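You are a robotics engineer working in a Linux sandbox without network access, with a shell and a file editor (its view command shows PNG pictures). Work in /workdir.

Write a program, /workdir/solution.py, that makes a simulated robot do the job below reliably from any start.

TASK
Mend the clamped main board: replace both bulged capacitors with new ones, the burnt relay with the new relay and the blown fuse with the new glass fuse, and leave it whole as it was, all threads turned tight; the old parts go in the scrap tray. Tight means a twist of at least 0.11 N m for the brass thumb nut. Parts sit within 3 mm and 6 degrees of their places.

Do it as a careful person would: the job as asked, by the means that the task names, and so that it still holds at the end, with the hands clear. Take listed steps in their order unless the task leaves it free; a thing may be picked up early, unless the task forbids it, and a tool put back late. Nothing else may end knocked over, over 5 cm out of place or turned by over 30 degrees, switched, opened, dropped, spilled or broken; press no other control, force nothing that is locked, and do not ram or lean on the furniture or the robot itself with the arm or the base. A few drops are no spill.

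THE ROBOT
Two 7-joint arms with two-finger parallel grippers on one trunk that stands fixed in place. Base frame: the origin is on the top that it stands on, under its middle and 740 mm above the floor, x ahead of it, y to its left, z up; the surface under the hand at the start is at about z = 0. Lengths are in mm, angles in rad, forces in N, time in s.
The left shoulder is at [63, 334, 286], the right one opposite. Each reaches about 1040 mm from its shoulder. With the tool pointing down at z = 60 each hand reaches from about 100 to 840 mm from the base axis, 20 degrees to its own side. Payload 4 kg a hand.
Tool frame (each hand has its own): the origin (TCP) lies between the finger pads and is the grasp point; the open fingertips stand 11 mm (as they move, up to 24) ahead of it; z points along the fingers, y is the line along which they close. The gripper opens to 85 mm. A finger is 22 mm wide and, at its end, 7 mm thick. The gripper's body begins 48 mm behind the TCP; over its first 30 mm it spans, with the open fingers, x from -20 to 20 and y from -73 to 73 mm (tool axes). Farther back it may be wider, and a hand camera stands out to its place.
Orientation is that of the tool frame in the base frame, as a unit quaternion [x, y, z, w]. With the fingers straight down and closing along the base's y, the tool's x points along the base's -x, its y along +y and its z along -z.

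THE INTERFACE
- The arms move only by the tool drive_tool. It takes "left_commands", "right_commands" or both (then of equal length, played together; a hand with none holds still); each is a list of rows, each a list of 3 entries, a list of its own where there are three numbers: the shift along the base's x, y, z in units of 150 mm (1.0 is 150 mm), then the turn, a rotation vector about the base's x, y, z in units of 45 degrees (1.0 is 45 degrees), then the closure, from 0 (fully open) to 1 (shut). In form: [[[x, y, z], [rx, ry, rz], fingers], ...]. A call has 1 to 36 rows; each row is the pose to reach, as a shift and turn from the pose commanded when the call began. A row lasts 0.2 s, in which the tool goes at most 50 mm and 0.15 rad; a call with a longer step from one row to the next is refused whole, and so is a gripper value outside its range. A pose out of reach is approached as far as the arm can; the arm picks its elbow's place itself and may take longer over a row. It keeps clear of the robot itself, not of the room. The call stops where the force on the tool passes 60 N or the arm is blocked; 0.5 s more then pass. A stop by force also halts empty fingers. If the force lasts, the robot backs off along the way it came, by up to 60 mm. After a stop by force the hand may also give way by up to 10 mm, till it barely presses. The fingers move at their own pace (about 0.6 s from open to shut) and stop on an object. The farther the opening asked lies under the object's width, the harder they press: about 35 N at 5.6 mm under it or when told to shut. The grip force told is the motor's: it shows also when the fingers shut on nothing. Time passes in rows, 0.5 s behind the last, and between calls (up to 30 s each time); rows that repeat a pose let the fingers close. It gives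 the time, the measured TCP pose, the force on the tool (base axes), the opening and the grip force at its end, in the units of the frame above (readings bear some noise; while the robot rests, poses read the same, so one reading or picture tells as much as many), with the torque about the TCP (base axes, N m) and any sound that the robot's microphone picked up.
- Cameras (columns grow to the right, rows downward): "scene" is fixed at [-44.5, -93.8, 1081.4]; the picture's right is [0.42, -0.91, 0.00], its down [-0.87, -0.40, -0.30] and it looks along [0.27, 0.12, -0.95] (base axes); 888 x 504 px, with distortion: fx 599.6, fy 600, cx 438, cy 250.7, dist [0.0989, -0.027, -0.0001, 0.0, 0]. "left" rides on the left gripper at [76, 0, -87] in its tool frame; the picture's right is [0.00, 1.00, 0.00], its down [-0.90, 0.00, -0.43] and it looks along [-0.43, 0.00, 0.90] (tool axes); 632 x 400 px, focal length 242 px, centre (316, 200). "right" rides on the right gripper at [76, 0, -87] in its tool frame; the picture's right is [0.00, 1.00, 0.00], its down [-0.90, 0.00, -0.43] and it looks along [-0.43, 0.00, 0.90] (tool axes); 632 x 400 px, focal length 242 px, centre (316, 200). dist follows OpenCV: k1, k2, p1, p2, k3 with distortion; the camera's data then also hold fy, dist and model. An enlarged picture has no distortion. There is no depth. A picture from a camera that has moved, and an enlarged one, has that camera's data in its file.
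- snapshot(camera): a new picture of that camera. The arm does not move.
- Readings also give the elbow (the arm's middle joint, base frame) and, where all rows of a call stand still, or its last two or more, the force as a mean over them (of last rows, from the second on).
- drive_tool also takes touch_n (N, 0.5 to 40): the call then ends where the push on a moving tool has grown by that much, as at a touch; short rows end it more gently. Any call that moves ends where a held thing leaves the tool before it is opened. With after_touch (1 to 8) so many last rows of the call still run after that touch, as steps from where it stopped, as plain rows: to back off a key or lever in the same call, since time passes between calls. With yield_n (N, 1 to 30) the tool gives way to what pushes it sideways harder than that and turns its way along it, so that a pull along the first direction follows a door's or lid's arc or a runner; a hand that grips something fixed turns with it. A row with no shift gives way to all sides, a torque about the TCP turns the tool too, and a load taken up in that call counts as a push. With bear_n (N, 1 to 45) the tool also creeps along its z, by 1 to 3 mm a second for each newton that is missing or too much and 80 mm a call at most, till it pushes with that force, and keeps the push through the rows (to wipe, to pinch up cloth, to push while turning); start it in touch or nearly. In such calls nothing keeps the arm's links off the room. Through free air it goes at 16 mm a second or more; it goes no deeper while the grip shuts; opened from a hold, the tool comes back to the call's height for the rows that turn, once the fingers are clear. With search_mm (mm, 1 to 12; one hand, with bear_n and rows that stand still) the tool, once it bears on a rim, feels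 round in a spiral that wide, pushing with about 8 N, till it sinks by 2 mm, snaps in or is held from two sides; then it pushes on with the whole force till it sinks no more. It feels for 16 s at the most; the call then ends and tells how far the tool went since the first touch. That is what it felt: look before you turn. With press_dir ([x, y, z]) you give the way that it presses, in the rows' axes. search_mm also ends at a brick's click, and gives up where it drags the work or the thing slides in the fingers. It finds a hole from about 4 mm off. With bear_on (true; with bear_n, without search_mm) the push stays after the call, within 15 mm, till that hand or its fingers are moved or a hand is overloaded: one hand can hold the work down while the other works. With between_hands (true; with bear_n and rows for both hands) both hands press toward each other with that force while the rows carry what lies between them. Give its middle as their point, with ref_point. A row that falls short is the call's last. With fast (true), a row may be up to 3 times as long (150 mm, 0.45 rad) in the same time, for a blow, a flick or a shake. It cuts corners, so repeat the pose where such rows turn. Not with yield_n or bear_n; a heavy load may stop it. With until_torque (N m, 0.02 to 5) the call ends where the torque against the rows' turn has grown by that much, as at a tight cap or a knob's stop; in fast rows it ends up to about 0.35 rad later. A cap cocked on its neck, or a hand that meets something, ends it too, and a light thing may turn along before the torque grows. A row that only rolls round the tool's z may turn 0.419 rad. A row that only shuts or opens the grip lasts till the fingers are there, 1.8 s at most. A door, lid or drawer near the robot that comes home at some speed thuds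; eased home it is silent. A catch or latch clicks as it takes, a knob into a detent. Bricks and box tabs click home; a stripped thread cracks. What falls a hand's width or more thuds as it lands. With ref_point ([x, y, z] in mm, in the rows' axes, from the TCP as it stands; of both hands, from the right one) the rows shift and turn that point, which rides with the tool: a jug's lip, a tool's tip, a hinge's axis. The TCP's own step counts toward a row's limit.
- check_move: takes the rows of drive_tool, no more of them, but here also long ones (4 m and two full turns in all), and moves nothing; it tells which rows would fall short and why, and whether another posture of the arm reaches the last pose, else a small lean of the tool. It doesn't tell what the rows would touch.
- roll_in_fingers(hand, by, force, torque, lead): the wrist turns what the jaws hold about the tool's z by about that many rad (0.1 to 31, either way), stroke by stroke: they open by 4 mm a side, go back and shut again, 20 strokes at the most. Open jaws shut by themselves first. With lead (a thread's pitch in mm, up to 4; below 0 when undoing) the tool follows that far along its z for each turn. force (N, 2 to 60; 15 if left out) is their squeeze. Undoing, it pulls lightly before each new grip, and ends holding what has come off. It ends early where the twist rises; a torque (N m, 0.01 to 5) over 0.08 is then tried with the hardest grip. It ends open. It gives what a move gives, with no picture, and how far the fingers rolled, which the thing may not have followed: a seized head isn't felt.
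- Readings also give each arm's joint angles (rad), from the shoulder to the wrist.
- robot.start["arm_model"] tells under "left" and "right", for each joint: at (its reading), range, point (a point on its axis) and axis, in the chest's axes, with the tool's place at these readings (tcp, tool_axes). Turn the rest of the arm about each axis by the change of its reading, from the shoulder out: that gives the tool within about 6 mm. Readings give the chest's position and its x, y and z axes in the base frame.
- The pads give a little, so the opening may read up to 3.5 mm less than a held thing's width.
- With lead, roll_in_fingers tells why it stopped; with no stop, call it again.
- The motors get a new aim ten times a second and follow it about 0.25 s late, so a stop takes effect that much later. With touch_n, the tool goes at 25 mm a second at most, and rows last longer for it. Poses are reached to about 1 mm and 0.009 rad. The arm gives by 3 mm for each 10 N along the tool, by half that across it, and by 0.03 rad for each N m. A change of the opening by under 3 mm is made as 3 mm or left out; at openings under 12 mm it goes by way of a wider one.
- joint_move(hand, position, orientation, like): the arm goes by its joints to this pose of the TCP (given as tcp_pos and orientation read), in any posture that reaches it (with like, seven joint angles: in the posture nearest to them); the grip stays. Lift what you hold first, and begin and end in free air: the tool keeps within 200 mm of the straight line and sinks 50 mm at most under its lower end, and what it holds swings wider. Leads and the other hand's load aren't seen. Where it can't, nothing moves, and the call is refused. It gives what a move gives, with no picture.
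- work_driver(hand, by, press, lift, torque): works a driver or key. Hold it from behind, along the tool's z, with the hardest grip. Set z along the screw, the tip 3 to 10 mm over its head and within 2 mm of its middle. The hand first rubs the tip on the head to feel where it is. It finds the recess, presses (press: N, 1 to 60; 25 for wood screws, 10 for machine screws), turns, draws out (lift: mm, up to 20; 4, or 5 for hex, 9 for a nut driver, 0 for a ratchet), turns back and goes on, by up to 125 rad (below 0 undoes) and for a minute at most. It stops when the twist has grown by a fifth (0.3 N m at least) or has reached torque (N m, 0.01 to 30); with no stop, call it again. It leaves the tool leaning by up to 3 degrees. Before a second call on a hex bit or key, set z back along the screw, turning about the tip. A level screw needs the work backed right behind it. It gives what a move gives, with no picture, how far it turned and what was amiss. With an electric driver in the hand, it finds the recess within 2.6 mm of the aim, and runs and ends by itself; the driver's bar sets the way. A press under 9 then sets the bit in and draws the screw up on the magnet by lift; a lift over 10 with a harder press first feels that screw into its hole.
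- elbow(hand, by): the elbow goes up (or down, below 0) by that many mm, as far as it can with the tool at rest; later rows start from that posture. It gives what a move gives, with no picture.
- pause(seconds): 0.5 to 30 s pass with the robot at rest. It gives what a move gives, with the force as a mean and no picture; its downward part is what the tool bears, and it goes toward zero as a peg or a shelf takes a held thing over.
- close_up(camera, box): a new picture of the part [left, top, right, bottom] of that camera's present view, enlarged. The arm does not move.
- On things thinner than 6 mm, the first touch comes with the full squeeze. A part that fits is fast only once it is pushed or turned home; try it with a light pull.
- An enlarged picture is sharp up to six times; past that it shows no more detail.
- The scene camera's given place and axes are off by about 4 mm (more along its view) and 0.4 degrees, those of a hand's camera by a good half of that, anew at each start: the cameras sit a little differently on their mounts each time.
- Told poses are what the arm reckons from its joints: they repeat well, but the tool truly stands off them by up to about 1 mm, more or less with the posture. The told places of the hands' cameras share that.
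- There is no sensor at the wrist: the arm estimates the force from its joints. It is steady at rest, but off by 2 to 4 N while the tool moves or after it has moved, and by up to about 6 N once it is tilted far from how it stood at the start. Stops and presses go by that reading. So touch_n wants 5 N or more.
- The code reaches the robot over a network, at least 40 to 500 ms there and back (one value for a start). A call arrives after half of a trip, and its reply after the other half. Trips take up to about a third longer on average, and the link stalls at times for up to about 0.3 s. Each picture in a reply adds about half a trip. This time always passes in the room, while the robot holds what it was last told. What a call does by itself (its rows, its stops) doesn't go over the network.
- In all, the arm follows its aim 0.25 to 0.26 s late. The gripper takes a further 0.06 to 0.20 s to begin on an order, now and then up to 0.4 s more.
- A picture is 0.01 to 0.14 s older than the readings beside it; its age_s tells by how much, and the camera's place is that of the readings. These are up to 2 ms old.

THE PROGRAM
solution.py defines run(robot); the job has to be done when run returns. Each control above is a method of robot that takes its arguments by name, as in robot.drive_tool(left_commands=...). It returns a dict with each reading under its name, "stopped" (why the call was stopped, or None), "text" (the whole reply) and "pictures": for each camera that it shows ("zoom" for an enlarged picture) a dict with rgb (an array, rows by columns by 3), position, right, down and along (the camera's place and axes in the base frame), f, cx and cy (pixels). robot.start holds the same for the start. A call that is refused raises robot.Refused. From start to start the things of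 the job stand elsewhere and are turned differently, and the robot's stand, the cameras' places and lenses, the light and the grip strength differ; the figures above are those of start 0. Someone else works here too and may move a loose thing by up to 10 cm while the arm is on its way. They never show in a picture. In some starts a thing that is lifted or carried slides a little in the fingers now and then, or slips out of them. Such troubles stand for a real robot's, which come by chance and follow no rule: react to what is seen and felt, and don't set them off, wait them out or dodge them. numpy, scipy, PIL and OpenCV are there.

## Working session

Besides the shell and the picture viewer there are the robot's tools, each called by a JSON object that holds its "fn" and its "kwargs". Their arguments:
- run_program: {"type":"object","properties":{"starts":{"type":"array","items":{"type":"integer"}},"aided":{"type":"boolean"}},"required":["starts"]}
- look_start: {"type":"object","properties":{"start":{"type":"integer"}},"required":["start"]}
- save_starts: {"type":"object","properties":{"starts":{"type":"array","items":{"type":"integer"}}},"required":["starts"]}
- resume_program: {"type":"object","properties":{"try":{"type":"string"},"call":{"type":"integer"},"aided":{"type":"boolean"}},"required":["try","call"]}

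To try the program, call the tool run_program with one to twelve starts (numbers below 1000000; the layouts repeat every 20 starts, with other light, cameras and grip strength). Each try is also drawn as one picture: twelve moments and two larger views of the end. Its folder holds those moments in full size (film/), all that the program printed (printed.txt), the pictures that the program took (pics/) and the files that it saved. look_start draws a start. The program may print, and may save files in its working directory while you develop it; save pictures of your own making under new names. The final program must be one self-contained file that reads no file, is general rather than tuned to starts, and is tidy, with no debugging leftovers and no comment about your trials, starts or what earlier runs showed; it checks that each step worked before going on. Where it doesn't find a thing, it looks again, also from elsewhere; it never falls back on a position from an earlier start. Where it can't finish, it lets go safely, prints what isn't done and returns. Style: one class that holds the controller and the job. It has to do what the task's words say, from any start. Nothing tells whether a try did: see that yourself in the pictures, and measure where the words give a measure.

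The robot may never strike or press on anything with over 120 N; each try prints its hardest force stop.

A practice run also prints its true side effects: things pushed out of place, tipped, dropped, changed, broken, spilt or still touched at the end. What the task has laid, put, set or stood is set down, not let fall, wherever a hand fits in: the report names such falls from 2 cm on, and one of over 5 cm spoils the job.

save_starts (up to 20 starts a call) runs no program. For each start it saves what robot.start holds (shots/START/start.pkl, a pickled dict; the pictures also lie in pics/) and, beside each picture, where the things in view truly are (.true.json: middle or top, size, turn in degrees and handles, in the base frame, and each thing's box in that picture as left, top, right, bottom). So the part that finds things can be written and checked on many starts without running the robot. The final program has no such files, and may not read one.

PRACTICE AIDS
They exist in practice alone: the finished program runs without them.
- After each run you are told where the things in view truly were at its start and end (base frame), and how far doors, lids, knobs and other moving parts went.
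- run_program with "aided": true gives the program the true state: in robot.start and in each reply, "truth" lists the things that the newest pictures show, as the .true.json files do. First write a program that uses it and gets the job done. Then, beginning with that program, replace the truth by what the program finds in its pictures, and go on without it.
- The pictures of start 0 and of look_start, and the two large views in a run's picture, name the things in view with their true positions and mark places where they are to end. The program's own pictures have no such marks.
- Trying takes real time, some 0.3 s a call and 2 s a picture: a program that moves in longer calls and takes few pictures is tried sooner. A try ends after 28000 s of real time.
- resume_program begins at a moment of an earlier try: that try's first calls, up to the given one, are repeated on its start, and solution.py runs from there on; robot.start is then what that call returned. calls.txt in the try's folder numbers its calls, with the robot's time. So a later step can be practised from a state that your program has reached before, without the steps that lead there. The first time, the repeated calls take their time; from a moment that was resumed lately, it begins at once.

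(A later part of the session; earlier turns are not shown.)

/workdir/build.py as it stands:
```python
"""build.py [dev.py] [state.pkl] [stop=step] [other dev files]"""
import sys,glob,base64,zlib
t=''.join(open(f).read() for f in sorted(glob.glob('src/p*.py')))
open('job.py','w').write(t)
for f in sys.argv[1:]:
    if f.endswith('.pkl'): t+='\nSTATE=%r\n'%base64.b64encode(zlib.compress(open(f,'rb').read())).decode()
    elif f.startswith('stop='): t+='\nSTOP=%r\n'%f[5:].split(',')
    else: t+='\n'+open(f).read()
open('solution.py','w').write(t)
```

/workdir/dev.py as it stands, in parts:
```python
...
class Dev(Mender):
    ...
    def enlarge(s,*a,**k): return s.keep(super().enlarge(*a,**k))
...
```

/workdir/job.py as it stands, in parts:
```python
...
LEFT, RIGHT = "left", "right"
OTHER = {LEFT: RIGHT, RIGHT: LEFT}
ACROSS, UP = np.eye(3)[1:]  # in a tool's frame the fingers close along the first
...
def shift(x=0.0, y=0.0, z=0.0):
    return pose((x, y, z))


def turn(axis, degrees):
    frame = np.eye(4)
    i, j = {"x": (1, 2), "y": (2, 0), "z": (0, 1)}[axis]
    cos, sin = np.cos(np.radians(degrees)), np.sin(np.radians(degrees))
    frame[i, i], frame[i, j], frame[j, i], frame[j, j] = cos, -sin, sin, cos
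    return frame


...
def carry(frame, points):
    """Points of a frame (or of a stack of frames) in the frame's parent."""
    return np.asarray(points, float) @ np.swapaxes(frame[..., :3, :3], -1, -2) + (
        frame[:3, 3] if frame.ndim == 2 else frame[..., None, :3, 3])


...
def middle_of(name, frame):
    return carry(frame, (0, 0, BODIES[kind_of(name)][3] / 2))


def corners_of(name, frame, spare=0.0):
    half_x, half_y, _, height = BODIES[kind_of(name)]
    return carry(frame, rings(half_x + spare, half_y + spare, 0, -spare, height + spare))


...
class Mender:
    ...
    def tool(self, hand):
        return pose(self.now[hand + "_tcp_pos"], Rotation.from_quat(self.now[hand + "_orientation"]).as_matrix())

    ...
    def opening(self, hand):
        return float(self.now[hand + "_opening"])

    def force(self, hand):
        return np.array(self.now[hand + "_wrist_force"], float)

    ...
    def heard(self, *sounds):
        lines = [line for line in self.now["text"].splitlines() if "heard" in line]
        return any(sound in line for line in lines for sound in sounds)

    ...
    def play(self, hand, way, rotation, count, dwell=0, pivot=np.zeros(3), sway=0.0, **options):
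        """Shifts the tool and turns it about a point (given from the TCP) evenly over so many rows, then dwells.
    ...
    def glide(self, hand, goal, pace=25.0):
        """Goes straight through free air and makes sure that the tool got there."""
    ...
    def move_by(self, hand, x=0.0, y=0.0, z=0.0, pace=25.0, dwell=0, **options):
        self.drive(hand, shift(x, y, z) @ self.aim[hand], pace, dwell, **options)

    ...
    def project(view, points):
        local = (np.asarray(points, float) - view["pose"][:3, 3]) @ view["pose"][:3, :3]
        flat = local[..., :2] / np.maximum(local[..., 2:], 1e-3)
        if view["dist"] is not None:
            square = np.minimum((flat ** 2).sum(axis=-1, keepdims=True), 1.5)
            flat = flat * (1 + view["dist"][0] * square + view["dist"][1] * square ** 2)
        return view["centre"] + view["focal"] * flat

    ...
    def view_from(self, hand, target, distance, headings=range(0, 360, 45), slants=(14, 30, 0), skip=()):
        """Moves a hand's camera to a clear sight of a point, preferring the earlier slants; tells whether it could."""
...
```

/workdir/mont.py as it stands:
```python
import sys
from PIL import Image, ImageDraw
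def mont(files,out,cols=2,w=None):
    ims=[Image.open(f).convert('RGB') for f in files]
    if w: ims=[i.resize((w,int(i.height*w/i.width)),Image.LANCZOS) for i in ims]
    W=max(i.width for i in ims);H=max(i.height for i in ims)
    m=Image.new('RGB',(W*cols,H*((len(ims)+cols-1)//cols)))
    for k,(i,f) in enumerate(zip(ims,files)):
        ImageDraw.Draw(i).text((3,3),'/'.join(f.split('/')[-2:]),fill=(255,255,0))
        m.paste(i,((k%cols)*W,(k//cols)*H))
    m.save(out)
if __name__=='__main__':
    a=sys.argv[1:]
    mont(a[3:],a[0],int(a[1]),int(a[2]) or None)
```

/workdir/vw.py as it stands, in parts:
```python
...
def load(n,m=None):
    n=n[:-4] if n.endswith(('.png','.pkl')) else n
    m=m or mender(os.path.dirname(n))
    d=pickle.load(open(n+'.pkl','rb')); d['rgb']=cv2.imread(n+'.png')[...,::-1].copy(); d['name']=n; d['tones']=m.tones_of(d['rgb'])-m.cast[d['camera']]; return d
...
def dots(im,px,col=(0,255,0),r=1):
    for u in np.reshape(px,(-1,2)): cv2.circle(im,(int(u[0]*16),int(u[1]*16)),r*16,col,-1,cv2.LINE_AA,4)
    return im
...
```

```bash
cd /workdir && cat src/p1_motion.py
```

```text
    # ---------------------------------------------------------------- readings

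    def call(self, control, **arguments):
        reply = getattr(self.robot, control)(**arguments)
        self.now.update(reply)
        return reply

    def tool(self, hand):
        return pose(self.now[hand + "_tcp_pos"], Rotation.from_quat(self.now[hand + "_orientation"]).as_matrix())

    def joints(self, hand):
        return np.array(self.now[hand + "_joint angles"], float)

    def opening(self, hand):
        return float(self.now[hand + "_opening"])

    def force(self, hand):
        return np.array(self.now[hand + "_wrist_force"], float)

    def height(self, hand):
        return float(self.now[hand + "_tcp_pos"][2])

    def heard(self, *sounds):
        lines = [line for line in self.now["text"].splitlines() if "heard" in line]
        return any(sound in line for line in lines for sound in sounds)

    # ---------------------------------------------------------------- kinematics

    def read_arm(self, hand):
        model, chest = self.robot.start["arm_model"][hand], np.array(self.robot.start["chest position"])
        axes = unit(np.array(model["axis"], float))
        cross = np.cross(axes[:, None], -np.eye(3))
        tool_axes = Rotation.from_matrix(np.array(model["tool_axes"]).T).as_matrix()
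        return {"at": np.array(model["at"]), "range": np.array(model["range"]), "axes": axes, "cross": cross,
                "points": np.array(model["point"]) + chest, "tool": pose(np.array(model["tcp"]) + chest, tool_axes)}

    def forward(self, hand, joints):
        """Tool poses, joint points and joint axes for a stack of postures."""
        arm = self.arms[hand]
        angles = (joints - arm["at"])[:, :, None, None]
        steps = np.eye(3) + np.sin(angles) * arm["cross"] + (1 - np.cos(angles)) * (arm["cross"] @ arm["cross"])
        frames = np.tile(np.eye(4), (len(joints), 1, 1))
        points, axes = np.empty((2, len(joints), 7, 3))
        for i, (point, axis) in enumerate(zip(arm["points"], arm["axes"])):
            points[:, i] = frames[:, :3, :3] @ point + frames[:, :3, 3]
            axes[:, i] = frames[:, :3, :3] @ axis
            frames[:, :3, :3] = frames[:, :3, :3] @ steps[:, i]
            frames[:, :3, 3] = points[:, i] - frames[:, :3, :3] @ point
        return frames @ arm["tool"], points, axes

    def converge(self, hand, joints, goals, rounds, inset=0.0):
        """Least-norm steps toward the goals, as the arm takes them; also how well each posture serves."""
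        low, high = self.arms[hand]["range"].T
        for _ in range(rounds):
            tools, points, axes = self.forward(hand, joints)
            way, rotation = difference(tools, goals)
            error = np.hstack([way / 300, rotation])
            jacobian = np.concatenate([np.cross(axes, tools[:, None, :3, 3] - points) / 300, axes], axis=2)
            square = jacobian.transpose(0, 2, 1) @ jacobian
            damping = 1e-5 + 0.02 * (error ** 2).sum(axis=1)[:, None, None]
            step = (jacobian @ np.linalg.solve(square + damping * np.eye(6), error[..., None]))[..., 0]
            step *= np.minimum(1, 0.5 / np.maximum(np.abs(step).max(axis=1), 1e-9))[:, None]
            joints = np.clip(joints + step, low + inset, high - inset)
        ease = np.minimum(np.sqrt(np.abs(np.linalg.eigvalsh(square)[:, 0])),
                          2 * np.minimum(joints - low, high - joints).min(axis=1))
        return joints, np.where(norm(error) < 0.004, ease, 0.0)

    @staticmethod
    def fill_in(tracks):
        """Tracks of poses with the straight ways between them filled in."""
        filled = [tracks[:, 0]]
        for start, goal in zip(tracks.swapaxes(0, 1), tracks.swapaxes(0, 1)[1:]):
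            way, rotation = difference(start, goal)
            count = int(np.ceil(max(norm(way).max() / 14, norm(rotation).max() / 0.2, 1)))
            for share in np.arange(1, count + 1) / count:
                step = start.copy()
                step[:, :3, :3] = Rotation.from_rotvec(rotation * share).as_matrix() @ start[:, :3, :3]
                step[:, :3, 3] += way * share
                filled.append(step)
        return np.stack(filled, axis=1)

    def follow(self, hand, joints, tracks):
        """The postures that the arm passes along filled-in tracks, and the least ease on the way."""
        passed, least = [], np.ones(len(joints))
        for goals in tracks.swapaxes(0, 1):
            joints, ease = self.converge(hand, joints, goals, 3)
            passed.append(joints)
            least = np.minimum(least, ease)
        return np.stack(passed, axis=1), least

    # ---------------------------------------------------------------- clearance

    @staticmethod
    def hand_shape(width):
        """Balls (x, y, z, radius) that cover the gripper, camera and wrist, in the tool's frame."""
        half, tip, shut = width / 2, fingertip(width), 1 - width / 85
        finger = [(x, half + y, tip, 0) for x in (-11, 0, 11) for y in (0, 6.6)]
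        finger += [(x, half + 3.3, tip - back, 3.4) for x in (-8, 8) for back in (4, 12, 21, 30)]
        finger += [(x, half + 10, tip - back, 3.7) for x in (-4, 4) for back in (10, 17, 24, 31)]
        finger += [(x, half + y, tip - back, 6.5) for x in (-8, 8) for y, back in ((9, 41), (17, 46), (25.5, 50))]
        finger += [(x, half + 7, tip - 58, 8) for x in (-13, 13)]
        knuckle, elbow = np.array([half + 25.5, tip - 50]), np.array([65 - 8 * shut, 22 * shut - 86])
        finger += [(x, *(knuckle + (elbow - knuckle) * share), 9) for x in (-7, 7) for share in (0.33, 0.67, 1)]
        finger += [(0, 21, -75, 26), (62, 24, -153, 31)]
        middle = [(83, 0, -98, 26), (55, 0, -115, 15), (-42, 0, -104, 31), (0, 0, -112, 44), (0, 0, -150, 47),
                  (0, 0, -190, 47), (0, 0, -230, 47), (0, 0, -270, 56), (0, 0, -309, 68)]
        return np.vstack([finger, np.array(finger) * [1, -1, 1, 1], middle])

    @staticmethod
    def part_shape(name):
        """Balls that cover a part, in its own frame."""
        half_x, half_y, _, height = BODIES[kind_of(name)]
        radius = min(half_x, half_y, height / 2, 13)
        low = radius - PIN_LENGTH * (kind_of(name) in PINS)
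        spans = ((radius - half_x, half_x - radius), (radius - half_y, half_y - radius), (low, height - radius))
        counts = [int(np.ceil((b - a) / (1.6 * radius))) + 1 for a, b in spans]
        centres = list(product(*(np.linspace(*span, count) for span, count in zip(spans, counts))))
        return np.c_[centres, np.full(len(centres), 1.25 * radius)]

    def load_shape(self, hand):
        """Balls that cover what the hand holds, in the tool's frame."""
        if not self.held[hand]:
            return np.zeros((0, 4))
        name, grip = self.held[hand]
        return self.placed(self.part_shape(name), grip)

    @staticmethod
    def placed(shape, frames):
        centres = carry(frames, shape[:, :3])
        return np.concatenate([centres, np.broadcast_to(shape[:, 3:], centres.shape[:-1] + (1,))], axis=-1)

    @staticmethod
    def arm_shape(points):
        """Balls over the column (4), the upper arm (7) and the forearm (4) for stacks of joint points."""
        shoulder, elbow, wrist = points[:, 1], points[:, 3], points[:, 5]
        centres = [points[:, 0] * [1, 1, 0] + [0, 0, z] for z in (25, 85, 145, 205)]
        centres += [shoulder + (elbow - shoulder) * share for share in (0, 0.17, 0.33, 0.5, 0.67, 0.83, 1)]
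        centres += [elbow + (wrist - elbow) * share for share in (0.2, 0.4, 0.6, 0.8)]
        radii = np.array([58, 58, 58, 64, 80, 76, 68, 64, 68, 78, 86, 78, 66, 60, 66], float)
        return np.concatenate([np.stack(centres, axis=1), np.tile(radii[:, None], (len(points), 1, 1))], axis=2)

    def body(self, hand, joints=None, width=None):
        """Balls over a whole arm, as it stands or in the given posture."""
        tools, points, _ = self.forward(hand, np.array([self.joints(hand) if joints is None else joints]))
        shape = self.hand_shape(self.opening(hand) if width is None else width)
        if joints is None:
            shape = np.vstack([shape, self.load_shape(hand)])
        return np.vstack([self.arm_shape(points)[0], self.placed(shape, tools[0])])

    def obstacles(self, skip=()):
        found = [each for name, solids in self.solids.items() if name not in skip for each in solids]
        for name, frame in self.things.items():
            if name not in skip and name not in self.astray:
                half_x, half_y, radius, height = BODIES[kind_of(name)]
                if name == "tray":
                    found += [solid(frame, side * half_x - 2.5, side * half_x + 2.5, -half_y, half_y, 0, height)
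                              for side in (0.98, -0.98)]
                    found += [solid(frame, -half_x, half_x, side * half_y - 2.5, side * half_y + 2.5, 0, height)
                              for side in (0.98, -0.98)]
                    height = 4
                found.append(solid(frame, -half_x, half_x, -half_y, half_y, 0, height, radius))
        return found

    def gaps(self, balls, skip=(), others=None):
        """The distance from each ball to the nearest obstacle or other ball."""
        centres, radii = balls[..., :3].reshape(-1, 3), balls[..., 3].reshape(-1)
        gaps = np.full(len(radii), FAR)
        low, high = (centres - radii[:, None] - FAR).T.copy(), (centres + radii[:, None] + FAR).T.copy()

        def near(middle, reach):
            close = (low[2] < middle[2] + reach[2]) & (high[2] > middle[2] - reach[2])
            for axis in (0, 1):
                close &= (low[axis] < middle[axis] + reach[axis]) & (high[axis] > middle[axis] - reach[axis])
            return np.flatnonzero(close)

        for frame, half, radius in self.obstacles(skip):
            which = near(frame[:3, 3], np.abs(frame[:3, :3]) @ half + radius)
            if len(which):
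                x, y, z = (np.abs((centres[which] - frame[:3, 3]) @ frame[:3, :3]) - half).T
                flat = np.hypot(np.maximum(x, 0), np.maximum(y, 0)) + np.minimum(np.maximum(x, y), 0) - radius
                gap = np.hypot(np.maximum(flat, 0), np.maximum(z, 0)) + np.minimum(np.maximum(flat, z), 0)
                gaps[which] = np.minimum(gaps[which], gap - radii[which])
        for group in [] if others is None else np.array_split(others, 1 + len(others) // 14):
            first, last = (group[:, :3] - group[:, 3:]).min(axis=0), (group[:, :3] + group[:, 3:]).max(axis=0)
            which = near((first + last) / 2, (last - first) / 2)
            if len(which):
                gap = (norm(centres[which, None] - group[:, :3]) - group[:, 3]).min(axis=1)
                gaps[which] = np.minimum(gaps[which], gap - radii[which])
        return gaps.reshape(balls.shape[:-1])

    def arm_gaps(self, hand, joints, shape, others):
        """The gap of the arm's links to everything, the hand included, for a stack of postures."""
        tools, points, _ = self.forward(hand, joints)
        links = self.arm_shape(points)
        outer = self.placed(shape[shape[:, 3] > 8.5], tools)
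        inner = norm(outer[:, :, None, :3] - links[:, None, :8, :3]) - outer[:, :, None, 3] - links[:, None, :8, 3]
        return np.minimum(self.gaps(links[:, 5:], others=others).min(axis=1), inner.min(axis=(1, 2))), tools

    # ---------------------------------------------------------------- planning

    def rank(self, hand, options, width, skip, others, slack):
        """Of options (cost, poses): those in reach that leave the hand room, best first; all costs; all tracks."""
        if not options:
            return np.zeros(0, int), None, None
        shape = self.hand_shape(self.opening(hand) if width is None else width)
        tracks = self.fill_in(np.array([poses for _, poses in options]))
        room = self.gaps(self.placed(shape, tracks), skip, others)
        costs = np.array([cost for cost, _ in options], float)
        costs += 0.15 * np.maximum(0, 10 - room[:, :, shape[:, 3] > 6].min(axis=(1, 2)))
        room = room.min(axis=(1, 2))
        costs += np.maximum(0, 2.2 - room)
        if self.held[hand]:
            load = self.placed(self.load_shape(hand), tracks[:, 0])
            room = np.minimum(room, self.gaps(load, skip, others).min(axis=1))
        spans = norm(carry(tracks, [(0, 0, -309)])[:, :, 0] - self.arms[hand]["points"][1])
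        usable = np.flatnonzero((room >= slack) & (spans.max(axis=1) < 730) & (spans.min(axis=1) > 250))
        return usable[np.argsort(costs[usable], kind="stable")], costs, tracks

    @staticmethod
    def strain(ease, gap):
        return 0.06 * np.maximum(0, 30 - gap) + 8 * np.maximum(0, 0.3 - ease)

    def postures(self, hand, options, width=None, skip=(), others=None, slack=0.5, batches=8):
        """For options (cost, poses), yields the index, first posture and whole cost of those that work, best first."""
        shape = self.hand_shape(self.opening(hand) if width is None else width)
        others = self.body(OTHER[hand]) if others is None else others
        usable, costs, tracks = self.rank(hand, options, width, skip, others, slack)
        low, high = self.arms[hand]["range"].T
        for first in range(0, min(len(usable), 10 * batches), 10):
            which = np.repeat(usable[first:first + 10], 24)
            seeds = self.random.uniform(low, high, (len(which), 7))
            seeds[:, 1] = np.abs(seeds[:, 1]) / 2
            seeds[::3] = self.joints(hand) + self.random.normal(0, 0.5, (len(seeds[::3]), 7))
            seeds[::24] = self.joints(hand)
            joints, ease = self.converge(hand, seeds, tracks[which, 0], 40, inset=0.08)
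            which, joints = which[ease > 0.08], joints[ease > 0.08]
            if not len(which):
                continue
            passed, ease = self.follow(hand, joints, tracks[which])
            gap = self.arm_gaps(hand, passed.reshape(-1, 7), shape, others)[0].reshape(len(which), -1).min(axis=1)
            travel = np.abs(joints - self.joints(hand)) * [1.5, 1.5, 1.2, 1.2, 0.8, 0.8, 0.4]
            wound = (passed[:, [0, -1]] ** 2 @ [0.05, 0.1, 0.15, 0, 0.15, 0, 0.12]).mean(axis=1)
            wound += 3 * np.maximum(0, -0.4 - joints[:, 1])  # an upper arm that leans back has to swing wide to get there
            total = costs[which] + 0.12 * norm(travel) ** 2 + wound + self.strain(ease, gap)
            for i in [i for i in np.argsort(total) if ease[i] > 0.08 and gap[i] > 0][:6]:
                yield which[i], passed[i, 0], total[i]

    def route(self, hand, goal):
        """Postures that lead from the present one to the goal without touching anything, or None."""
        start, others = self.joints(hand), self.body(OTHER[hand])
        shape = np.vstack([self.hand_shape(self.opening(hand)), self.load_shape(hand)])
        ends = np.array([start, goal])

        def room(joints):
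            gap, tools = self.arm_gaps(hand, joints, shape, others)
            return np.minimum(gap, self.gaps(self.placed(shape, tools), others=others).min(axis=1))

        spare = room(ends) - 1

        def free(a, b):
            stride = np.abs(b - a) @ [700, 700, 500, 500, 300, 300, 110]
            joints = np.linspace(a, b, int(stride / 24) + 3)
            wanted = np.minimum(14, (spare + 25 * norm(joints[:, None] - ends)).min(axis=1))
            return all((room(joints[part]) >= wanted[part]).all() for part in (slice(2, None, 5), slice(None)))

        if free(start, goal):
            return [goal]
        tools = self.forward(hand, ends)[0]
        for rise in (40, 90, 160, 260):
            higher = tools.copy()
            higher[:, 2, 3] = np.maximum(tools[:, 2, 3], tools[:, 2, 3].min() + rise)
            path = [start, *self.converge(hand, ends, higher, 15, inset=0.05)[0], goal]
            if all(free(a, b) for a, b in zip(path, path[1:])):
                return self.shortened(path, free)
        path = self.grow_trees(hand, start, goal, free)
        return path and self.shortened(path, free)

    def grow_trees(self, hand, start, goal, free):
        """Grows random trees of postures from both ends till they meet."""
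        low, high = self.arms[hand]["range"].T
        trees = ([[start]], [[goal]])

        def nearest(tree, joints):
            return tree[np.argmin([norm(branch[-1] - joints) for branch in tree])]

        for attempt in range(500):
            side = attempt % 2
            centre = start + (goal - start) * self.random.uniform()
            wish = np.clip(centre + self.random.normal(0, 0.3 + attempt / 400, 7), low + 0.2, high - 0.2)
            branch = nearest(trees[side], wish)
            tip = branch[-1] + (wish - branch[-1]) * min(1, self.random.uniform(0.2, 1) / norm(wish - branch[-1]))
            if free(branch[-1], tip):
                trees[side].append(branch + [tip])
                facing = nearest(trees[1 - side], tip)
                if free(tip, facing[-1]):
                    path = branch + [tip] + facing[::-1]
                    return path[::-1] if side else path
        return None

    @staticmethod
    def shortened(path, free):
        kept, at = [], 0
        while at < len(path) - 1:
            at = next(to for to in range(len(path) - 1, at, -1) if to == at + 1 or free(path[at], path[to]))
            kept.append(path[at])
        return kept

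    # ---------------------------------------------------------------- moving

    def swing(self, hand, goal, splits=2):
        """Goes straight in joint space, in pieces short enough for the tool to keep near a line."""
        start = self.joints(hand)
        tools = self.forward(hand, np.linspace(start, goal, 13))[0]
        places = tools[:, :3, 3]
        bulge = norm(places - np.linspace(places[0], places[-1], 13)).max()
        if bulge > 110 or places[:, 2].min() < min(places[0, 2], places[-1, 2]) - 30:
            return self.swing(hand, (start + goal) / 2, splits) and self.swing(hand, goal, splits)
        try:
            self.call("joint_move", hand=hand, position=places[-1].tolist(), like=goal.tolist(),
                      orientation=Rotation.from_matrix(tools[-1, :3, :3]).as_quat().tolist())
        except self.robot.Refused:
            if np.abs(goal - start).max() < 0.3:
                self.glide(hand, tools[-1])
                return True
            return splits > 0 and self.swing(hand, (start + goal) / 2, splits - 1) and self.swing(hand, goal, splits - 1)
        self.aim[hand] = self.tool(hand) if self.now["stopped"] else tools[-1]
        self.check_hold(hand)
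        if self.now["stopped"]:
            raise RuntimeError(f"the {hand} arm was held up: {self.now['stopped']}")
        return np.abs(self.joints(hand) - goal).max() < 0.25

    def travel(self, hand, goal):
        """Takes the arm to a posture along a free route; tells whether it got there."""
        for _ in range(2):
            if np.abs(goal - self.joints(hand)).max() < 0.004:
                return True
            path = self.route(hand, goal)
            if not path:
                break
            if all(self.swing(hand, joints) for joints in path):
                return True
        return False

    def convey(self, hand, options, width, skip, slack):
        """Carries a part to one of the options along straight lines, as low as is clear; returns its poses or None."""
        others, here = self.body(OTHER[hand]), self.aim[hand]
        shape = np.vstack([self.hand_shape(self.opening(hand)), self.load_shape(hand)])
        ranked = self.rank(hand, options, width, skip, others, slack)[0][:40]
        spare = self.gaps(self.placed(shape, here), others=others).min() - 1
        found = []
        for rise in (0, 15, 35, 60, 100, 150):
            if not len(ranked) or len(found) > 3:
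                break
            firsts = np.array([options[index][1][0] for index in ranked])
            ways = np.stack([np.broadcast_to(here, firsts.shape)] * 2 + [firsts] * 2, axis=1)
            ways[:, 1:3, 2, 3] += rise
            ways[:, 1, 2, 3] = np.maximum(ways[:, 1, 2, 3], ways[:, 2, 2, 3])
            if rise > 15:
                ways[:, 2, 2, 3] = np.maximum(ways[:, 2, 2, 3], ways[:, 1, 2, 3] - rise)
            tracks = self.fill_in(ways)
            room = self.gaps(self.placed(shape, tracks), others=others).min(axis=2)
            places = tracks[:, :, :3, 3]
            wanted = np.minimum(spare + 0.1 * norm(places - places[:, :1]),
                                room[:, -1:] - 1 + 0.1 * norm(places - places[:, -1:]))
            clear = np.flatnonzero((room >= np.minimum(wanted, 9)).all(axis=1))
            if not len(clear):
                continue
            ends = self.fill_in(np.array([options[index][1] for index in ranked[clear]]))
            passed, ease = self.follow(hand, np.tile(self.joints(hand), (len(clear), 1)),
                                       np.concatenate([tracks[clear], ends], axis=1))
            gap = self.arm_gaps(hand, passed.reshape(-1, 7), shape, others)[0].reshape(len(clear), -1).min(axis=1)
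            detours = rise / 40 + norm(difference(here, firsts)[1]) / 3
            found += [(options[ranked[i]][0] + detours[i] + self.strain(ease[k], gap[k]), ranked[i], ways[i])
                      for k, i in enumerate(clear) if ease[k] > 0.12 and gap[k] > 0]
        if not found:
            return None
        _, index, way = min(found, key=lambda each: each[0])
        for step in way[1:]:
            if self.apart(self.aim[hand], step) > 0.5:
                self.glide(hand, step)
        return options[index][1]

    def approach(self, hand, options, width=None, skip=(), slack=0.5):
        """Goes to the first pose of the best option whose poses can all be driven; returns that option's poses."""
        poses = self.convey(hand, options, width, skip, slack) if self.held[hand] else None
        if poses:
            return poses
        for tried, (index, joints, _) in enumerate(self.postures(hand, options, width, skip, slack=slack)):
            if self.travel(hand, joints):
                return options[index][1]
            if tried >= 5:
                break
        raise NoWay(f"the {hand} hand has no free way")

    def play(self, hand, way, rotation, count, dwell=0, pivot=np.zeros(3), sway=0.0, **options):
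        """Shifts the tool and turns it about a point (given from the TCP) evenly over so many rows, then dwells.

        Sway is a further shift for each row.
        """
        shares = np.minimum(np.arange(1, count + dwell + 1) / count, 1)[:, None]
        turns = Rotation.from_rotvec(rotation * shares)
        shifts = way * shares + pivot - turns.as_matrix() @ pivot + sway
        rows = [[(step / 150).tolist(), (rotation * share / (np.pi / 4)).tolist(), self.closure[hand]]
                for step, share in zip(shifts, shares)]
        self.call("drive_tool", **{hand + "_commands": rows}, **options)
        aim = self.aim[hand]
        self.aim[hand] = pose(aim[:3, 3] + shifts[-1], turns[-1].as_matrix() @ aim[:3, :3])
        if self.now["stopped"]:
            self.aim[hand] = self.tool(hand)
        self.check_hold(hand)

    def drive(self, hand, goal, pace=25.0, dwell=0, **options):
        """Goes straight to a pose, by at most pace mm a row."""
        way, rotation = difference(self.aim[hand], goal)
        count = int(np.clip(np.ceil(max(norm(way) / pace, norm(rotation) / 0.12)), 1, 36 - dwell))
        self.play(hand, way, rotation, count, dwell, **options)

    def glide(self, hand, goal, pace=25.0):
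        """Goes straight through free air and makes sure that the tool got there."""
        for _ in range(2):
            self.drive(hand, goal, pace)
            way, rotation = difference(self.tool(hand), goal)
            if self.now["stopped"]:
                break
            if norm(way) < 2.5 and norm(rotation) < 0.04:
                return
            self.aim[hand] = self.tool(hand)
        raise RuntimeError(f"the {hand} hand was held up: {self.now['stopped']}")

    def move_by(self, hand, x=0.0, y=0.0, z=0.0, pace=25.0, dwell=0, **options):
        self.drive(hand, shift(x, y, z) @ self.aim[hand], pace, dwell, **options)

    def set_fingers(self, hand, width):
        self.closure[hand] = float(np.clip(1 - width / 85, 0, 1))
        self.play(hand, np.zeros(3), np.zeros(3), 1)

    def check_hold(self, hand):
        if self.held[hand] and self.opening(hand) < self.grip_width[hand] - 3:
            name = self.let_go(hand)
            self.astray.add(name)
            raise RuntimeError(f"the {name} slipped out of the {hand} hand")

    def let_go(self, hand):
        """Notes that the hand no longer has its part."""
        (name, grip), self.held[hand] = self.held[hand], None
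        self.things[name] = self.tool(hand) @ grip
        return name

    @staticmethod
    def apart(first, second):
        way, rotation = difference(first, second)
        return norm(way) + 30 * norm(rotation)
```

```bash
cd /workdir && sed -n 530,542p runs/025_start470/calls.txt | cut -c1-200; cat drop.py | head -30; cat halt.py | head -30; python3 mont.py v/a.png 3 420 runs/025_start470/v119*.png runs/025_start470/v120*.png runs/025_start470/v128*.png runs/025_start470/v117*.png runs/025_start460/$(cd runs/025_start460; ls v*measure_hold_new_fuse.png | tail -1) runs/025_start470/$(cd runs/025_start470; ls v*measure_hold_new_fuse.png | tail -1); grep -n "def enlarge" -A22 src/p2_vision.py; grep -n "def along_fuse" -A28 src/p2_vision.py
```

```text
530 1089.3 s close_up
531 1090.3 s drive_tool
532 1091.3 s drive_tool
533 1093.7 s drive_tool
534 1094.5 s drive_tool
535 1101.1 s drive_tool
536 1102.9 s drive_tool
537 1104.7 s drive_tool
538 1106.6 s drive_tool
539 1107.4 s drive_tool
540 1108.6 s drive_tool
541 1108.7 s close_up
542 1109.7 s drive_tool

class Drop(Dev):
    """practice only: lets some parts fall in mid-carry to exercise the recovery"""
    plan=None
    def call(s,control,**k):
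        r=super().call(control,**k)
        if s.plan is None:
            g=np.random.default_rng(int(s.robot.start['pictures']['scene']['rgb'].sum())%10**6 if hasattr(s.robot.start['pictures']['scene']['rgb'],'sum') else 0)
            names=list(WEIGHTS); p=np.array(list(WEIGHTS.values()),float)
            s.plan={names[i]:int(g.integers(1,5)) for i in g.choice(len(names),NDROPS,False,p/p.sum())}; s.log('PLAN',s.plan)
        w=[];f=sys._getframe(1)
        while f: w.append(f.f_code.co_name); f=f.f_back
        for h in OTHER:
            if s.held[h] and (k.get('hand')==h or h+'_commands' in k) and control in('drive_tool','joint_move') and 'approach' in w and not r['stopped']:
                n=s.held[h][0]; key=n+(' on' if {'put_nut_on','put_cover_on'}&set(w) else '')
                if key in s.plan and s.height(h)<215:
                    s.plan[key]-=1
                    if s.plan[key]<=0 or 'convey' in w and s.random.uniform()<.3:
                        del s.plan[key]; s.log('DROP',n,s.tool(h)[:3,3])
                        super().call('drive_tool',**{h+'_commands':[[[0,0,0],[0,0,0],float(max(0,1-(s.opening(h)+14)/85))]]*4})
                        r=super().call('drive_tool',**{h+'_commands':[[[0,0,0],[0,0,0],1.0]]})
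        return r
    def attempt(s,step,*a):
        if not super().attempt(step,*a): print('FAILED',step.__name__,*a[:1]); s.log('FAILED'); Dev.attempt(s,s.set_down,LEFT); Dev.attempt(s,s.set_down,RIGHT)
        return True
WEIGHTS={'left nut':1,'right nut':1,'left nut on':1.5,'right nut on':1.5,'cover':.5,'cover on':.5,'first bulged capacitor':1.5,'second bulged capacitor':1.5,'burnt relay':3,'blown fuse':3,'new fuse':3,'new relay':3,'second new capacitor':1}
NDROPS=4
def run(robot):
    s=Drop(robot,STATE and pickle.loads(zlib.decompress(base64.b64decode(STATE))))
    try:

def _halt(s): raise KeyboardInterrupt
Dev.back_off=lambda s: (_ for _ in ()).throw(ZeroDivisionError('halt'))
Dev.set_down=lambda s,h: None
Dev.rest0=Dev.rest
31:    def enlarge(self, camera, points, margin=1.15):
32-        """An enlarged picture of some points from where the camera stands, or None if they are out of view."""
33-        whole = self.view_of(camera, self.robot.start["pictures"][camera])
34-        if camera in OTHER:
35-            whole["pose"] = self.tool(camera) @ self.mount[camera] @ self.mount_error[camera]
36-        size = np.array(whole["rgb"].shape[1::-1], float)
37-        pixels = self.project(whole, points)
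38-        middle = (pixels.min(axis=0) + pixels.max(axis=0)) / 2
39-        if (middle < 0).any() or (middle > size).any():
40-            return None
41-        half = size / 2 * np.clip((np.ptp(pixels, axis=0) / size).max() * margin, 1 / 6, 1)
42-        middle = np.clip(middle, half, size - half)
43-        box = [int(round(value)) for value in (*(middle - half), *(middle + half))]
44-        return self.view_of(camera, self.call("close_up", camera=camera, box=box)["pictures"]["zoom"])
45-
46-    @staticmethod
47-    def project(view, points):
48-        local = (np.asarray(points, float) - view["pose"][:3, 3]) @ view["pose"][:3, :3]
49-        flat = local[..., :2] / np.maximum(local[..., 2:], 1e-3)
50-        if view["dist"] is not None:
51-            square = np.minimum((flat ** 2).sum(axis=-1, keepdims=True), 1.5)
52-            flat = flat * (1 + view["dist"][0] * square + view["dist"][1] * square ** 2)
53-        return view["centre"] + view["focal"] * flat
343:    def along_fuse(self, view, frame, step=0.1):
344-        """A fuse's pose slid along its axis till the rims of its caps meet edges; how clear the weakest rim is."""
345-        x, y, _ = carry(inverse(frame), view["pose"][:3, 3])
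346-        arcs, slides = np.arctan2(y, x) + np.linspace(-0.9, 0.9, 15), np.arange(-90, 91) * step
347-        ring = 3 * np.c_[np.cos(arcs), np.sin(arcs), 0 * arcs]
348-        rims = []
349-        for height in FUSE_RINGS:
350-            before, after = (sample(view["tones"] + np.float32(10), self.project(
351-                view, carry(frame, ring + np.outer(height + slides + side, UP)[:, None]))) for side in (-0.3, 0.3))
352-            change = (norm(after - before) * (np.minimum(before, after)[..., 2] > 10)).mean(axis=1)
353-            rims.append(change / (change + 0.12))
354-        best = np.argmax(blur(np.sum(rims, axis=0), 2)[:, 0] - np.abs(slides) / 30)
355-        return frame @ shift(z=slides[best]), np.min(rims, axis=0)[best]
356-
357-    def by_disc(self, view, frame):
358-        """A new capacitor's pose as seen from its top: by the bright disc, the outline of its foot and the cross.
359-
360-        The rating is printed a little nearer to the side opposite the stripe, which tells which way round it is.
361-        """
362-        rgb, eye = blur(view["rgb"].astype(np.float32), 0.8), view["pose"][:3, 3]
363-
364-        def change(frames, points, others):
365-            first, second = (sample(rgb, self.project(view, carry(frames, each))) for each in (points, others))
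366-            return first - second
367-
368-        def clearest(frames, contrasts):
369-            return frames[np.argmax((contrasts / np.sqrt(np.abs(contrasts) + 10)).mean(axis=1))]
370-
371-        def ring(radius, z, angles):
```

View /workdir/v/a.png

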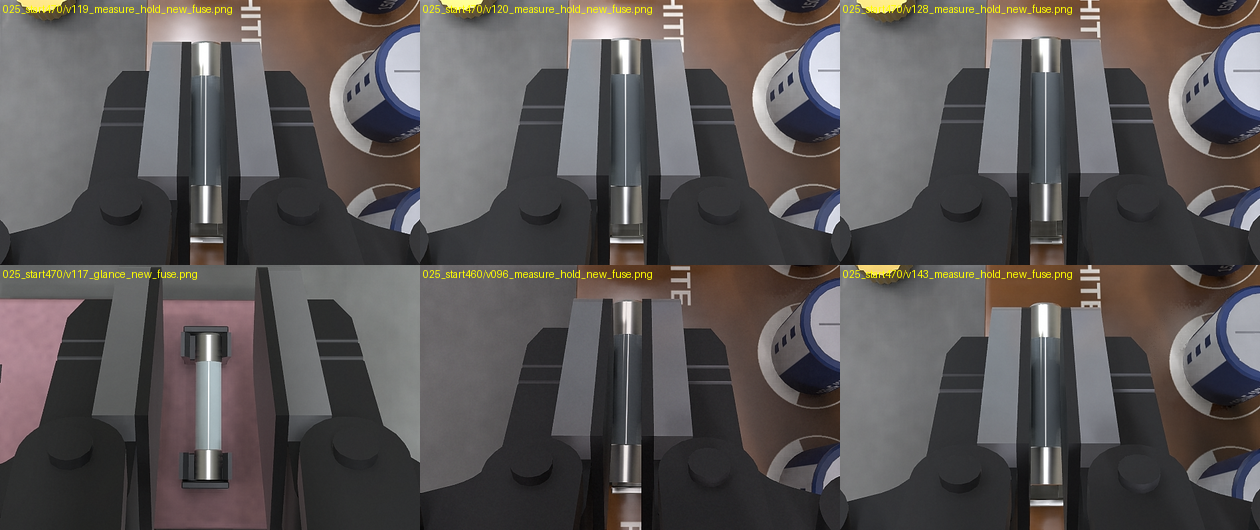

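```bash
cd /workdir && cat > k1.py <<'EOF'

def run(robot):
    s=Dev(robot,pickle.loads(zlib.decompress(base64.b64decode(STATE))))
    s.now.update({k:v for k,v in robot.start.items() if k!='pictures'})
    s.aim={h:s.tool(h) for h in OTHER}; s.closure[LEFT]=1.0
    s.things.pop('new fuse',None)
    seat=s.seats['blown fuse']; mid=middle_of('fuse',seat)
    print(s.tool(LEFT).round(2),mid)
    box=carry(s.board,[(-49+x,y,z) for x in(-10,10) for y in(-24,24) for z in(35,58)])
    s.enlarge(LEFT,box)
    for head,sl in (((180,170,190),(60,50,70)),((150,140,160),(60,50,70)),((220,230,210,240),(60,50,70)),((270,280,260),(60,50,70))):
        for h in (head,tuple(x+180 for x in head)):
            ok=s.view_from(RIGHT,mid+[-8,0,0],170,h,sl,['clips'])
            print(h,ok)
            if ok: s.enlarge(RIGHT,box); break
EOF
python3 build.py dev.py runs/025_start470/state_510.pkl k1.py
```

```text
(no output)
```

{"fn": "resume_program", "kwargs": {"try": "025_start470", "call": 538}}

```text
start 470: the program ran to its end; ended at 1123 s after 9 calls; force stops 0; side effects: mb fuse is still touched; picture: runs/026_start470/film.png
truly, at the start (base frame, mm): shield cover middle [240.0, 30.0, 60.0], turned -90.0 degrees; filter capacitor middle [312.0, -290.0, 11.0], turned -105.0 degrees; filter capacitor middle [123.0, -100.0, 11.0], turned 81.0 degrees; relay middle [409.0, -68.0, 7.0], turned 176.0 degrees; glass fuse middle [194.0, -230.0, 31.0], turned -90.0 degrees; brass thumb nut middle [240.0, 119.0, 90.0], turned -90.0 degrees; brass thumb nut middle [240.0, -59.0, 90.0], turned -90.0 degrees; blown fuse middle [191.0, 30.0, 46.0], turned -90.0 degrees; scrap top [370.0, 280.0, 4.0], turned -90.0 degrees; main board leaflet middle [558.0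, -33.0, 133.0], turned -93.0 degrees; scrap tray middle [370.0, 280.0, 14.0], turned -90.0 degrees; lock ring middle [430.0, 465.0, 6.0], turned -90.0 degrees; six-pole ring middle [285.0, 470.0, 21.0], turned -90.0 degrees; magnet sleeve middle [430.0, 540.0, 15.0], turned -90.0 degrees; button board middle [361.0, 580.0, 28.0], turned -90.0 degrees; purity ring middle [285.0, 540.0, 21.0], turned -90.0 degrees
truly, at the end (base frame, mm): shield cover middle [439.0, -420.0, 24.0], turned -90.0 degrees; filter capacitor middle [240.0, 84.0, 52.0], turned -90.0 degrees; filter capacitor middle [240.0, 48.0, 52.0], turned -90.0 degrees; filter capacitor middle [240.0, 12.0, 52.0], turned -90.0 degrees; relay middle [240.0, -24.0, 45.0], turned -90.0 degrees; glass fuse middle [191.0, 31.0, 48.0], turned 90.0 degrees; brass thumb nut middle [140.0, 90.0, 7.0], turned -172.0 degrees; bulged capacitor middle [330.0, 258.0, 15.0], turned 0.0 degrees; bulged capacitor middle [399.0, 270.0, 15.0], turned 82.0 degrees; burnt relay middle [373.0, 303.0, 11.0], turned 19.0 degrees; blown fuse middle [327.0, 305.0, 7.0], turned 0.0 degrees; scrap top [370.0, 280.0, 4.0], turned -90.0 degrees; scrap tray middle [370.0, 280.0, 14.0], turned -90.0 degrees; main board leaflet middle [558.0, -33.0, 133.0], turned -93.0 degrees
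[[ -0.     1.     0.   191.  ]
 [  0.7   -0.     0.71  21.6 ]
 [  0.71   0.    -0.7   67.9 ]
 [  0.     0.     0.     1.  ]] [191.42273251  28.87712998  46.        ]
(180, 170, 190) False
(360, 350, 370) False
(150, 140, 160) False
(330, 320, 340) True
(220, 230, 210, 240) False
(400, 410, 390, 420) False
(270, 280, 260) False
(450, 460, 440) False
```

```bash
cd /workdir && ls runs/026_start470/*.png; python3 mont.py v/a.png 2 632 runs/026_start470/v*.png
```

```text
runs/026_start470/film.png
runs/026_start470/v117_x_blown_fuse.png
runs/026_start470/v118_x_blown_fuse.png
```

View /workdir/v/a.png

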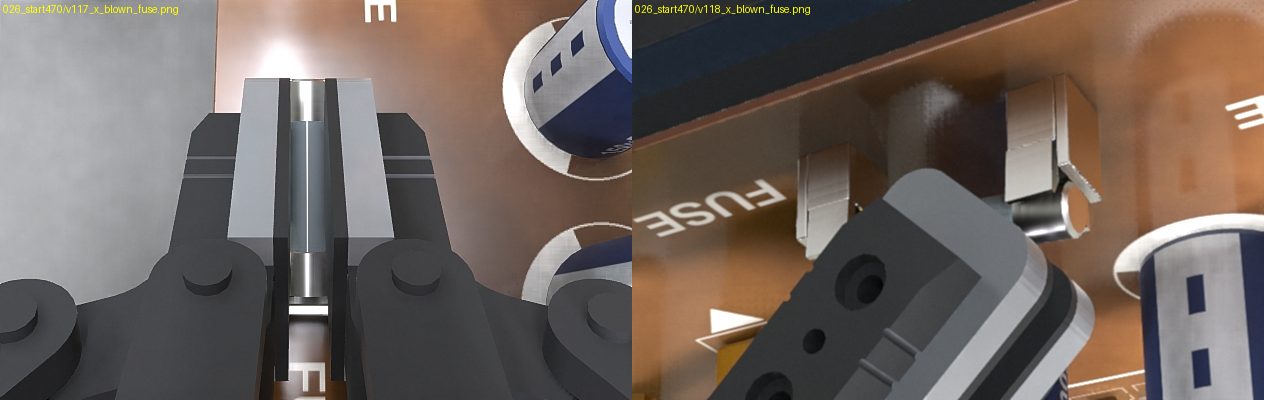

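```bash
cd /workdir && cat > k2.py <<'EOF'
from vw import *
v=load('runs/026_start470/v118_x_blown_fuse')
im=cv2.resize(v['rgb'],None,fx=2,fy=2,interpolation=cv2.INTER_CUBIC)
B=shift(240,30,0)
def P(p): return Mender.project(v,carry(B,p))*2
for y in (-18,-10,10,18):
    for z in (35.5,46,50):
        for x in (-49-5,):
            dots(im,P([(x,y,z)]),(0,255,0),2)
cv2.imwrite('v/a.png',np.ascontiguousarray(im[100:650,250:1050][::-1,::-1,::-1]))
print(v['pose'])
EOF
python3 k2.py
```

```text
[[  0.5    0.27   0.82  60.1 ]
 [  0.87  -0.16  -0.47  98.96]
 [  0.     0.95  -0.32 128.63]
 [  0.     0.     0.     1.  ]]
```

View /workdir/v/a.png

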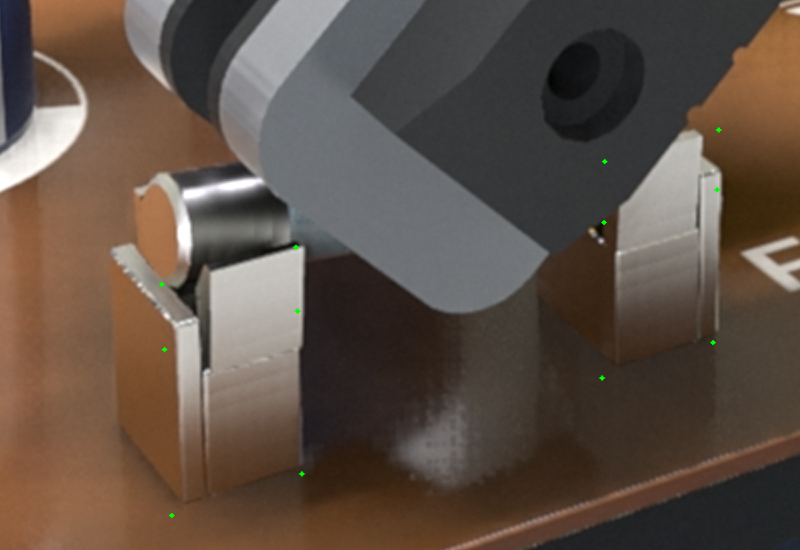

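```bash
cd /workdir && grep -c "d [lr] 30 press_home/plug_in" runs/025_start4*/log.txt | tr '\n' ' '; cat > k1.py <<'EOF'

def press(s,hand,tool,wiggle,depth):
    def aim_past_touch(depth, **options):
        s.move_by(hand, z=s.height(hand) - depth - s.aim[hand][2, 3], **options)
    widths = np.interp(np.arange(30), (0, 15, 24, 27), (1, 1, 0.5, 0))
    sway = np.outer(widths * np.sin(np.arange(1, 31) * np.pi / 5), wiggle)
    s.glide(hand, shift(z=10) @ tool)
    s.move_by(hand, z=-7.5, pace=1, dwell=1)
    aim_past_touch(-0.5)
    y0=s.tool(hand)[1,3]
    s.play(hand, -depth * UP, np.zeros(3), 28, 2, sway=sway)
    snapped = s.heard("snap"); o=[f"y0 {y0:.1f} w z{s.height(hand):.1f} y{s.tool(hand)[1,3]:.1f} F{s.force(hand)[2]:.0f}"+'*'*snapped]
    for push in (5.5, 7.0, 8.5, 8.5, 8.5):
        height = s.height(hand)
        aim_past_touch(push, pace=0.7, dwell=2)
        snapped |= s.heard("snap"); o.append(f"{s.height(hand):.1f}"+'*'*s.heard('snap'))
        if push > 6 and snapped or push > 8 and s.height(hand) > height - 0.7:
            break
    aim_past_touch(0)
    return snapped,' '.join(o),s.force(hand)
def run(robot):
    s=Dev(robot,pickle.loads(zlib.decompress(base64.b64decode(STATE))))
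    s.now.update({k:v for k,v in robot.start.items() if k!='pictures'})
    s.aim={h:s.tool(h) for h in OTHER}; s.closure[LEFT]=1.0
    s.things.pop('new fuse',None)
    tool=s.tool(LEFT); tool[:3,3]=(191,20.6,66.7)
    for w,depth in ((2.2,7),(2.2,3.5),(3,7),(0,3.5)):
        for dy in (0,1.3,-1.3,2.3,-2.3):
            r=press(s,LEFT,shift(y=dy)@tool,w*np.array([0,1.,0]),depth)
            print(w,depth,dy,*r,s.opening(LEFT))
            s.move_by(LEFT,z=14,pace=3.5)
        s.enlarge(LEFT,corners_of('fuse',s.tool(LEFT)@shift(-8.4,0,20.8)@turn('y',45)@shift(z=-16),6),1)
EOF
python3 build.py dev.py runs/025_start470/state_510.pkl k1.py
```

```text
runs/025_start460/log.txt:3 runs/025_start461/log.txt:3 runs/025_start462/log.txt:3 runs/025_start463/log.txt:3 runs/025_start464/log.txt:3 runs/025_start465/log.txt:3 runs/025_start466/log.txt:3 runs/025_start467/log.txt:3 runs/025_start468/log.txt:3 runs/025_start469/log.txt:3 runs/025_start470/log.txt:5 runs/025_start471/log.txt:3 
```

{"fn": "resume_program", "kwargs": {"try": "025_start470", "call": 531}}

```text
start 470: the program ran to its end; ended at 1456 s after 183 calls; force stops 0; side effects: mb fuse is still touched; picture: runs/027_start470/film.png
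truly, at the start (base frame, mm): shield cover middle [240.0, 30.0, 60.0], turned -90.0 degrees; filter capacitor middle [312.0, -290.0, 11.0], turned -105.0 degrees; filter capacitor middle [123.0, -100.0, 11.0], turned 81.0 degrees; relay middle [409.0, -68.0, 7.0], turned 176.0 degrees; glass fuse middle [194.0, -230.0, 31.0], turned -90.0 degrees; brass thumb nut middle [240.0, 119.0, 90.0], turned -90.0 degrees; brass thumb nut middle [240.0, -59.0, 90.0], turned -90.0 degrees; blown fuse middle [191.0, 30.0, 46.0], turned -90.0 degrees; scrap top [370.0, 280.0, 4.0], turned -90.0 degrees; main board leaflet middle [558.0, -33.0, 133.0], turned -93.0 degrees; scrap tray middle [370.0, 280.0, 14.0], turned -90.0 degrees; lock ring middle [430.0, 465.0, 6.0], turned -90.0 degrees; six-pole ring middle [285.0, 470.0, 21.0], turned -90.0 degrees; magnet sleeve middle [430.0, 540.0, 15.0], turned -90.0 degrees; button board middle [361.0, 580.0, 28.0], turned -90.0 degrees; purity ring middle [285.0, 540.0, 21.0], turned -90.0 degrees
truly, at the end (base frame, mm): shield cover middle [439.0, -420.0, 24.0], turned -90.0 degrees; filter capacitor middle [240.0, 84.0, 52.0], turned -90.0 degrees; filter capacitor middle [240.0, 48.0, 52.0], turned -90.0 degrees; filter capacitor middle [240.0, 12.0, 52.0], turned -90.0 degrees; relay middle [240.0, -24.0, 45.0], turned -90.0 degrees; glass fuse middle [191.0, 27.0, 64.0], turned 90.0 degrees; brass thumb nut middle [140.0, 90.0, 7.0], turned -172.0 degrees; bulged capacitor middle [330.0, 258.0, 15.0], turned 0.0 degrees; bulged capacitor middle [399.0, 270.0, 15.0], turned 82.0 degrees; burnt relay middle [373.0, 303.0, 11.0], turned 19.0 degrees; blown fuse middle [327.0, 305.0, 7.0], turned 0.0 degrees; scrap top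 [370.0, 280.0, 4.0], turned -90.0 degrees; scrap tray middle [370.0, 280.0, 14.0], turned -90.0 degrees; main board leaflet middle [558.0, -33.0, 133.0], turned -93.0 degrees
2.2 7 0 True y0 20.4 w z66.5 y20.2 F5* 66.3 66.1 [ 0.2 -0.1  0.2] 6.1
2.2 7 1.3 True y0 21.7 w z66.6 y21.3 F6* 66.3 66.2 [ 1.8 -1.6  0.8] 6.1
2.2 7 -1.3 False y0 19.0 w z67.9 y20.0 F9 67.8 67.8 67.5 [ 2.   2.  -0.3] 6.1
2.2 7 2.3 False y0 22.7 w z68.9 y22.1 F9 68.6 67.2 67.2 [ 3.  -2.7 -0.1] 6.1
2.2 7 -2.3 False y0 18.4 w z68.2 y17.0 F8 67.9 67.2 67.2 [ 2.6 -1.7 -1.5] 6.1
2.2 3.5 0 False y0 20.4 w z68.3 y20.1 F2 66.6 66.5 66.5 [ 2.7 -2.9 -0.7] 6.1
2.2 3.5 1.3 True y0 21.8 w z68.1 y21.2 F2 66.5 64.4* [ 2.7 -1.6 -0.3] 6.1
2.2 3.5 -1.3 False y0 19.1 w z67.8 y19.3 F2 66.3 66.0 65.9 [-0.1 -1.3 -0.1] 6.1
2.2 3.5 2.3 False y0 22.5 w z69.2 y22.6 F4 67.6 66.4 65.0 65.0 [ 2.  -2.5  0.7] 6.1
2.2 3.5 -2.3 False y0 18.1 w z68.1 y18.3 F2 66.5 65.8 65.7 [ 1.   0.1 -0.5] 6.1
3 7 0 False y0 20.2 w z65.5 y19.6 F7 65.4 64.9 64.9 [ 3.7 -1.4 -0.4] 6.1
3 7 1.3 False y0 21.4 w z65.2 y21.2 F3 64.1 63.7 63.7 [ 1.8 -2.8 -0.6] 6.1
3 7 -1.3 False y0 19.3 w z65.4 y19.0 F4 65.4 65.4 65.3 [ 0.9  0.7 -1. ] 6.1
3 7 2.3 False y0 22.9 w z66.8 y22.3 F9 66.8 66.3 65.4 65.1 [ 1.8 -1.8 -0.3] 6.1
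3 7 -2.3 False y0 18.2 w z66.3 y18.2 F6 66.2 66.2 66.2 [-0.2  0.6 -1.2] 6.1
0 3.5 0 False y0 20.2 w z67.1 y20.8 F-1 64.2 64.1 64.0 [ 0.4 -0.5  0.6] 6.1
0 3.5 1.3 False y0 21.9 w z66.7 y21.9 F1 65.2 65.0 64.7 [ 3.2 -3.3 -2.2] 6.1
0 3.5 -1.3 False y0 18.8 w z67.0 y19.1 F0 65.7 65.6 65.6 [ 0.5 -0.7 -0.2] 6.1
0 3.5 2.3 False y0 22.4 w z66.7 y22.5 F1 65.2 65.1 65.1 [ 2.  -2.5  0.6] 6.1
0 3.5 -2.3 False y0 18.2 w z66.6 y18.2 F-2 65.4 65.4 65.4 [1.4 0.1 0.1] 6.1
```

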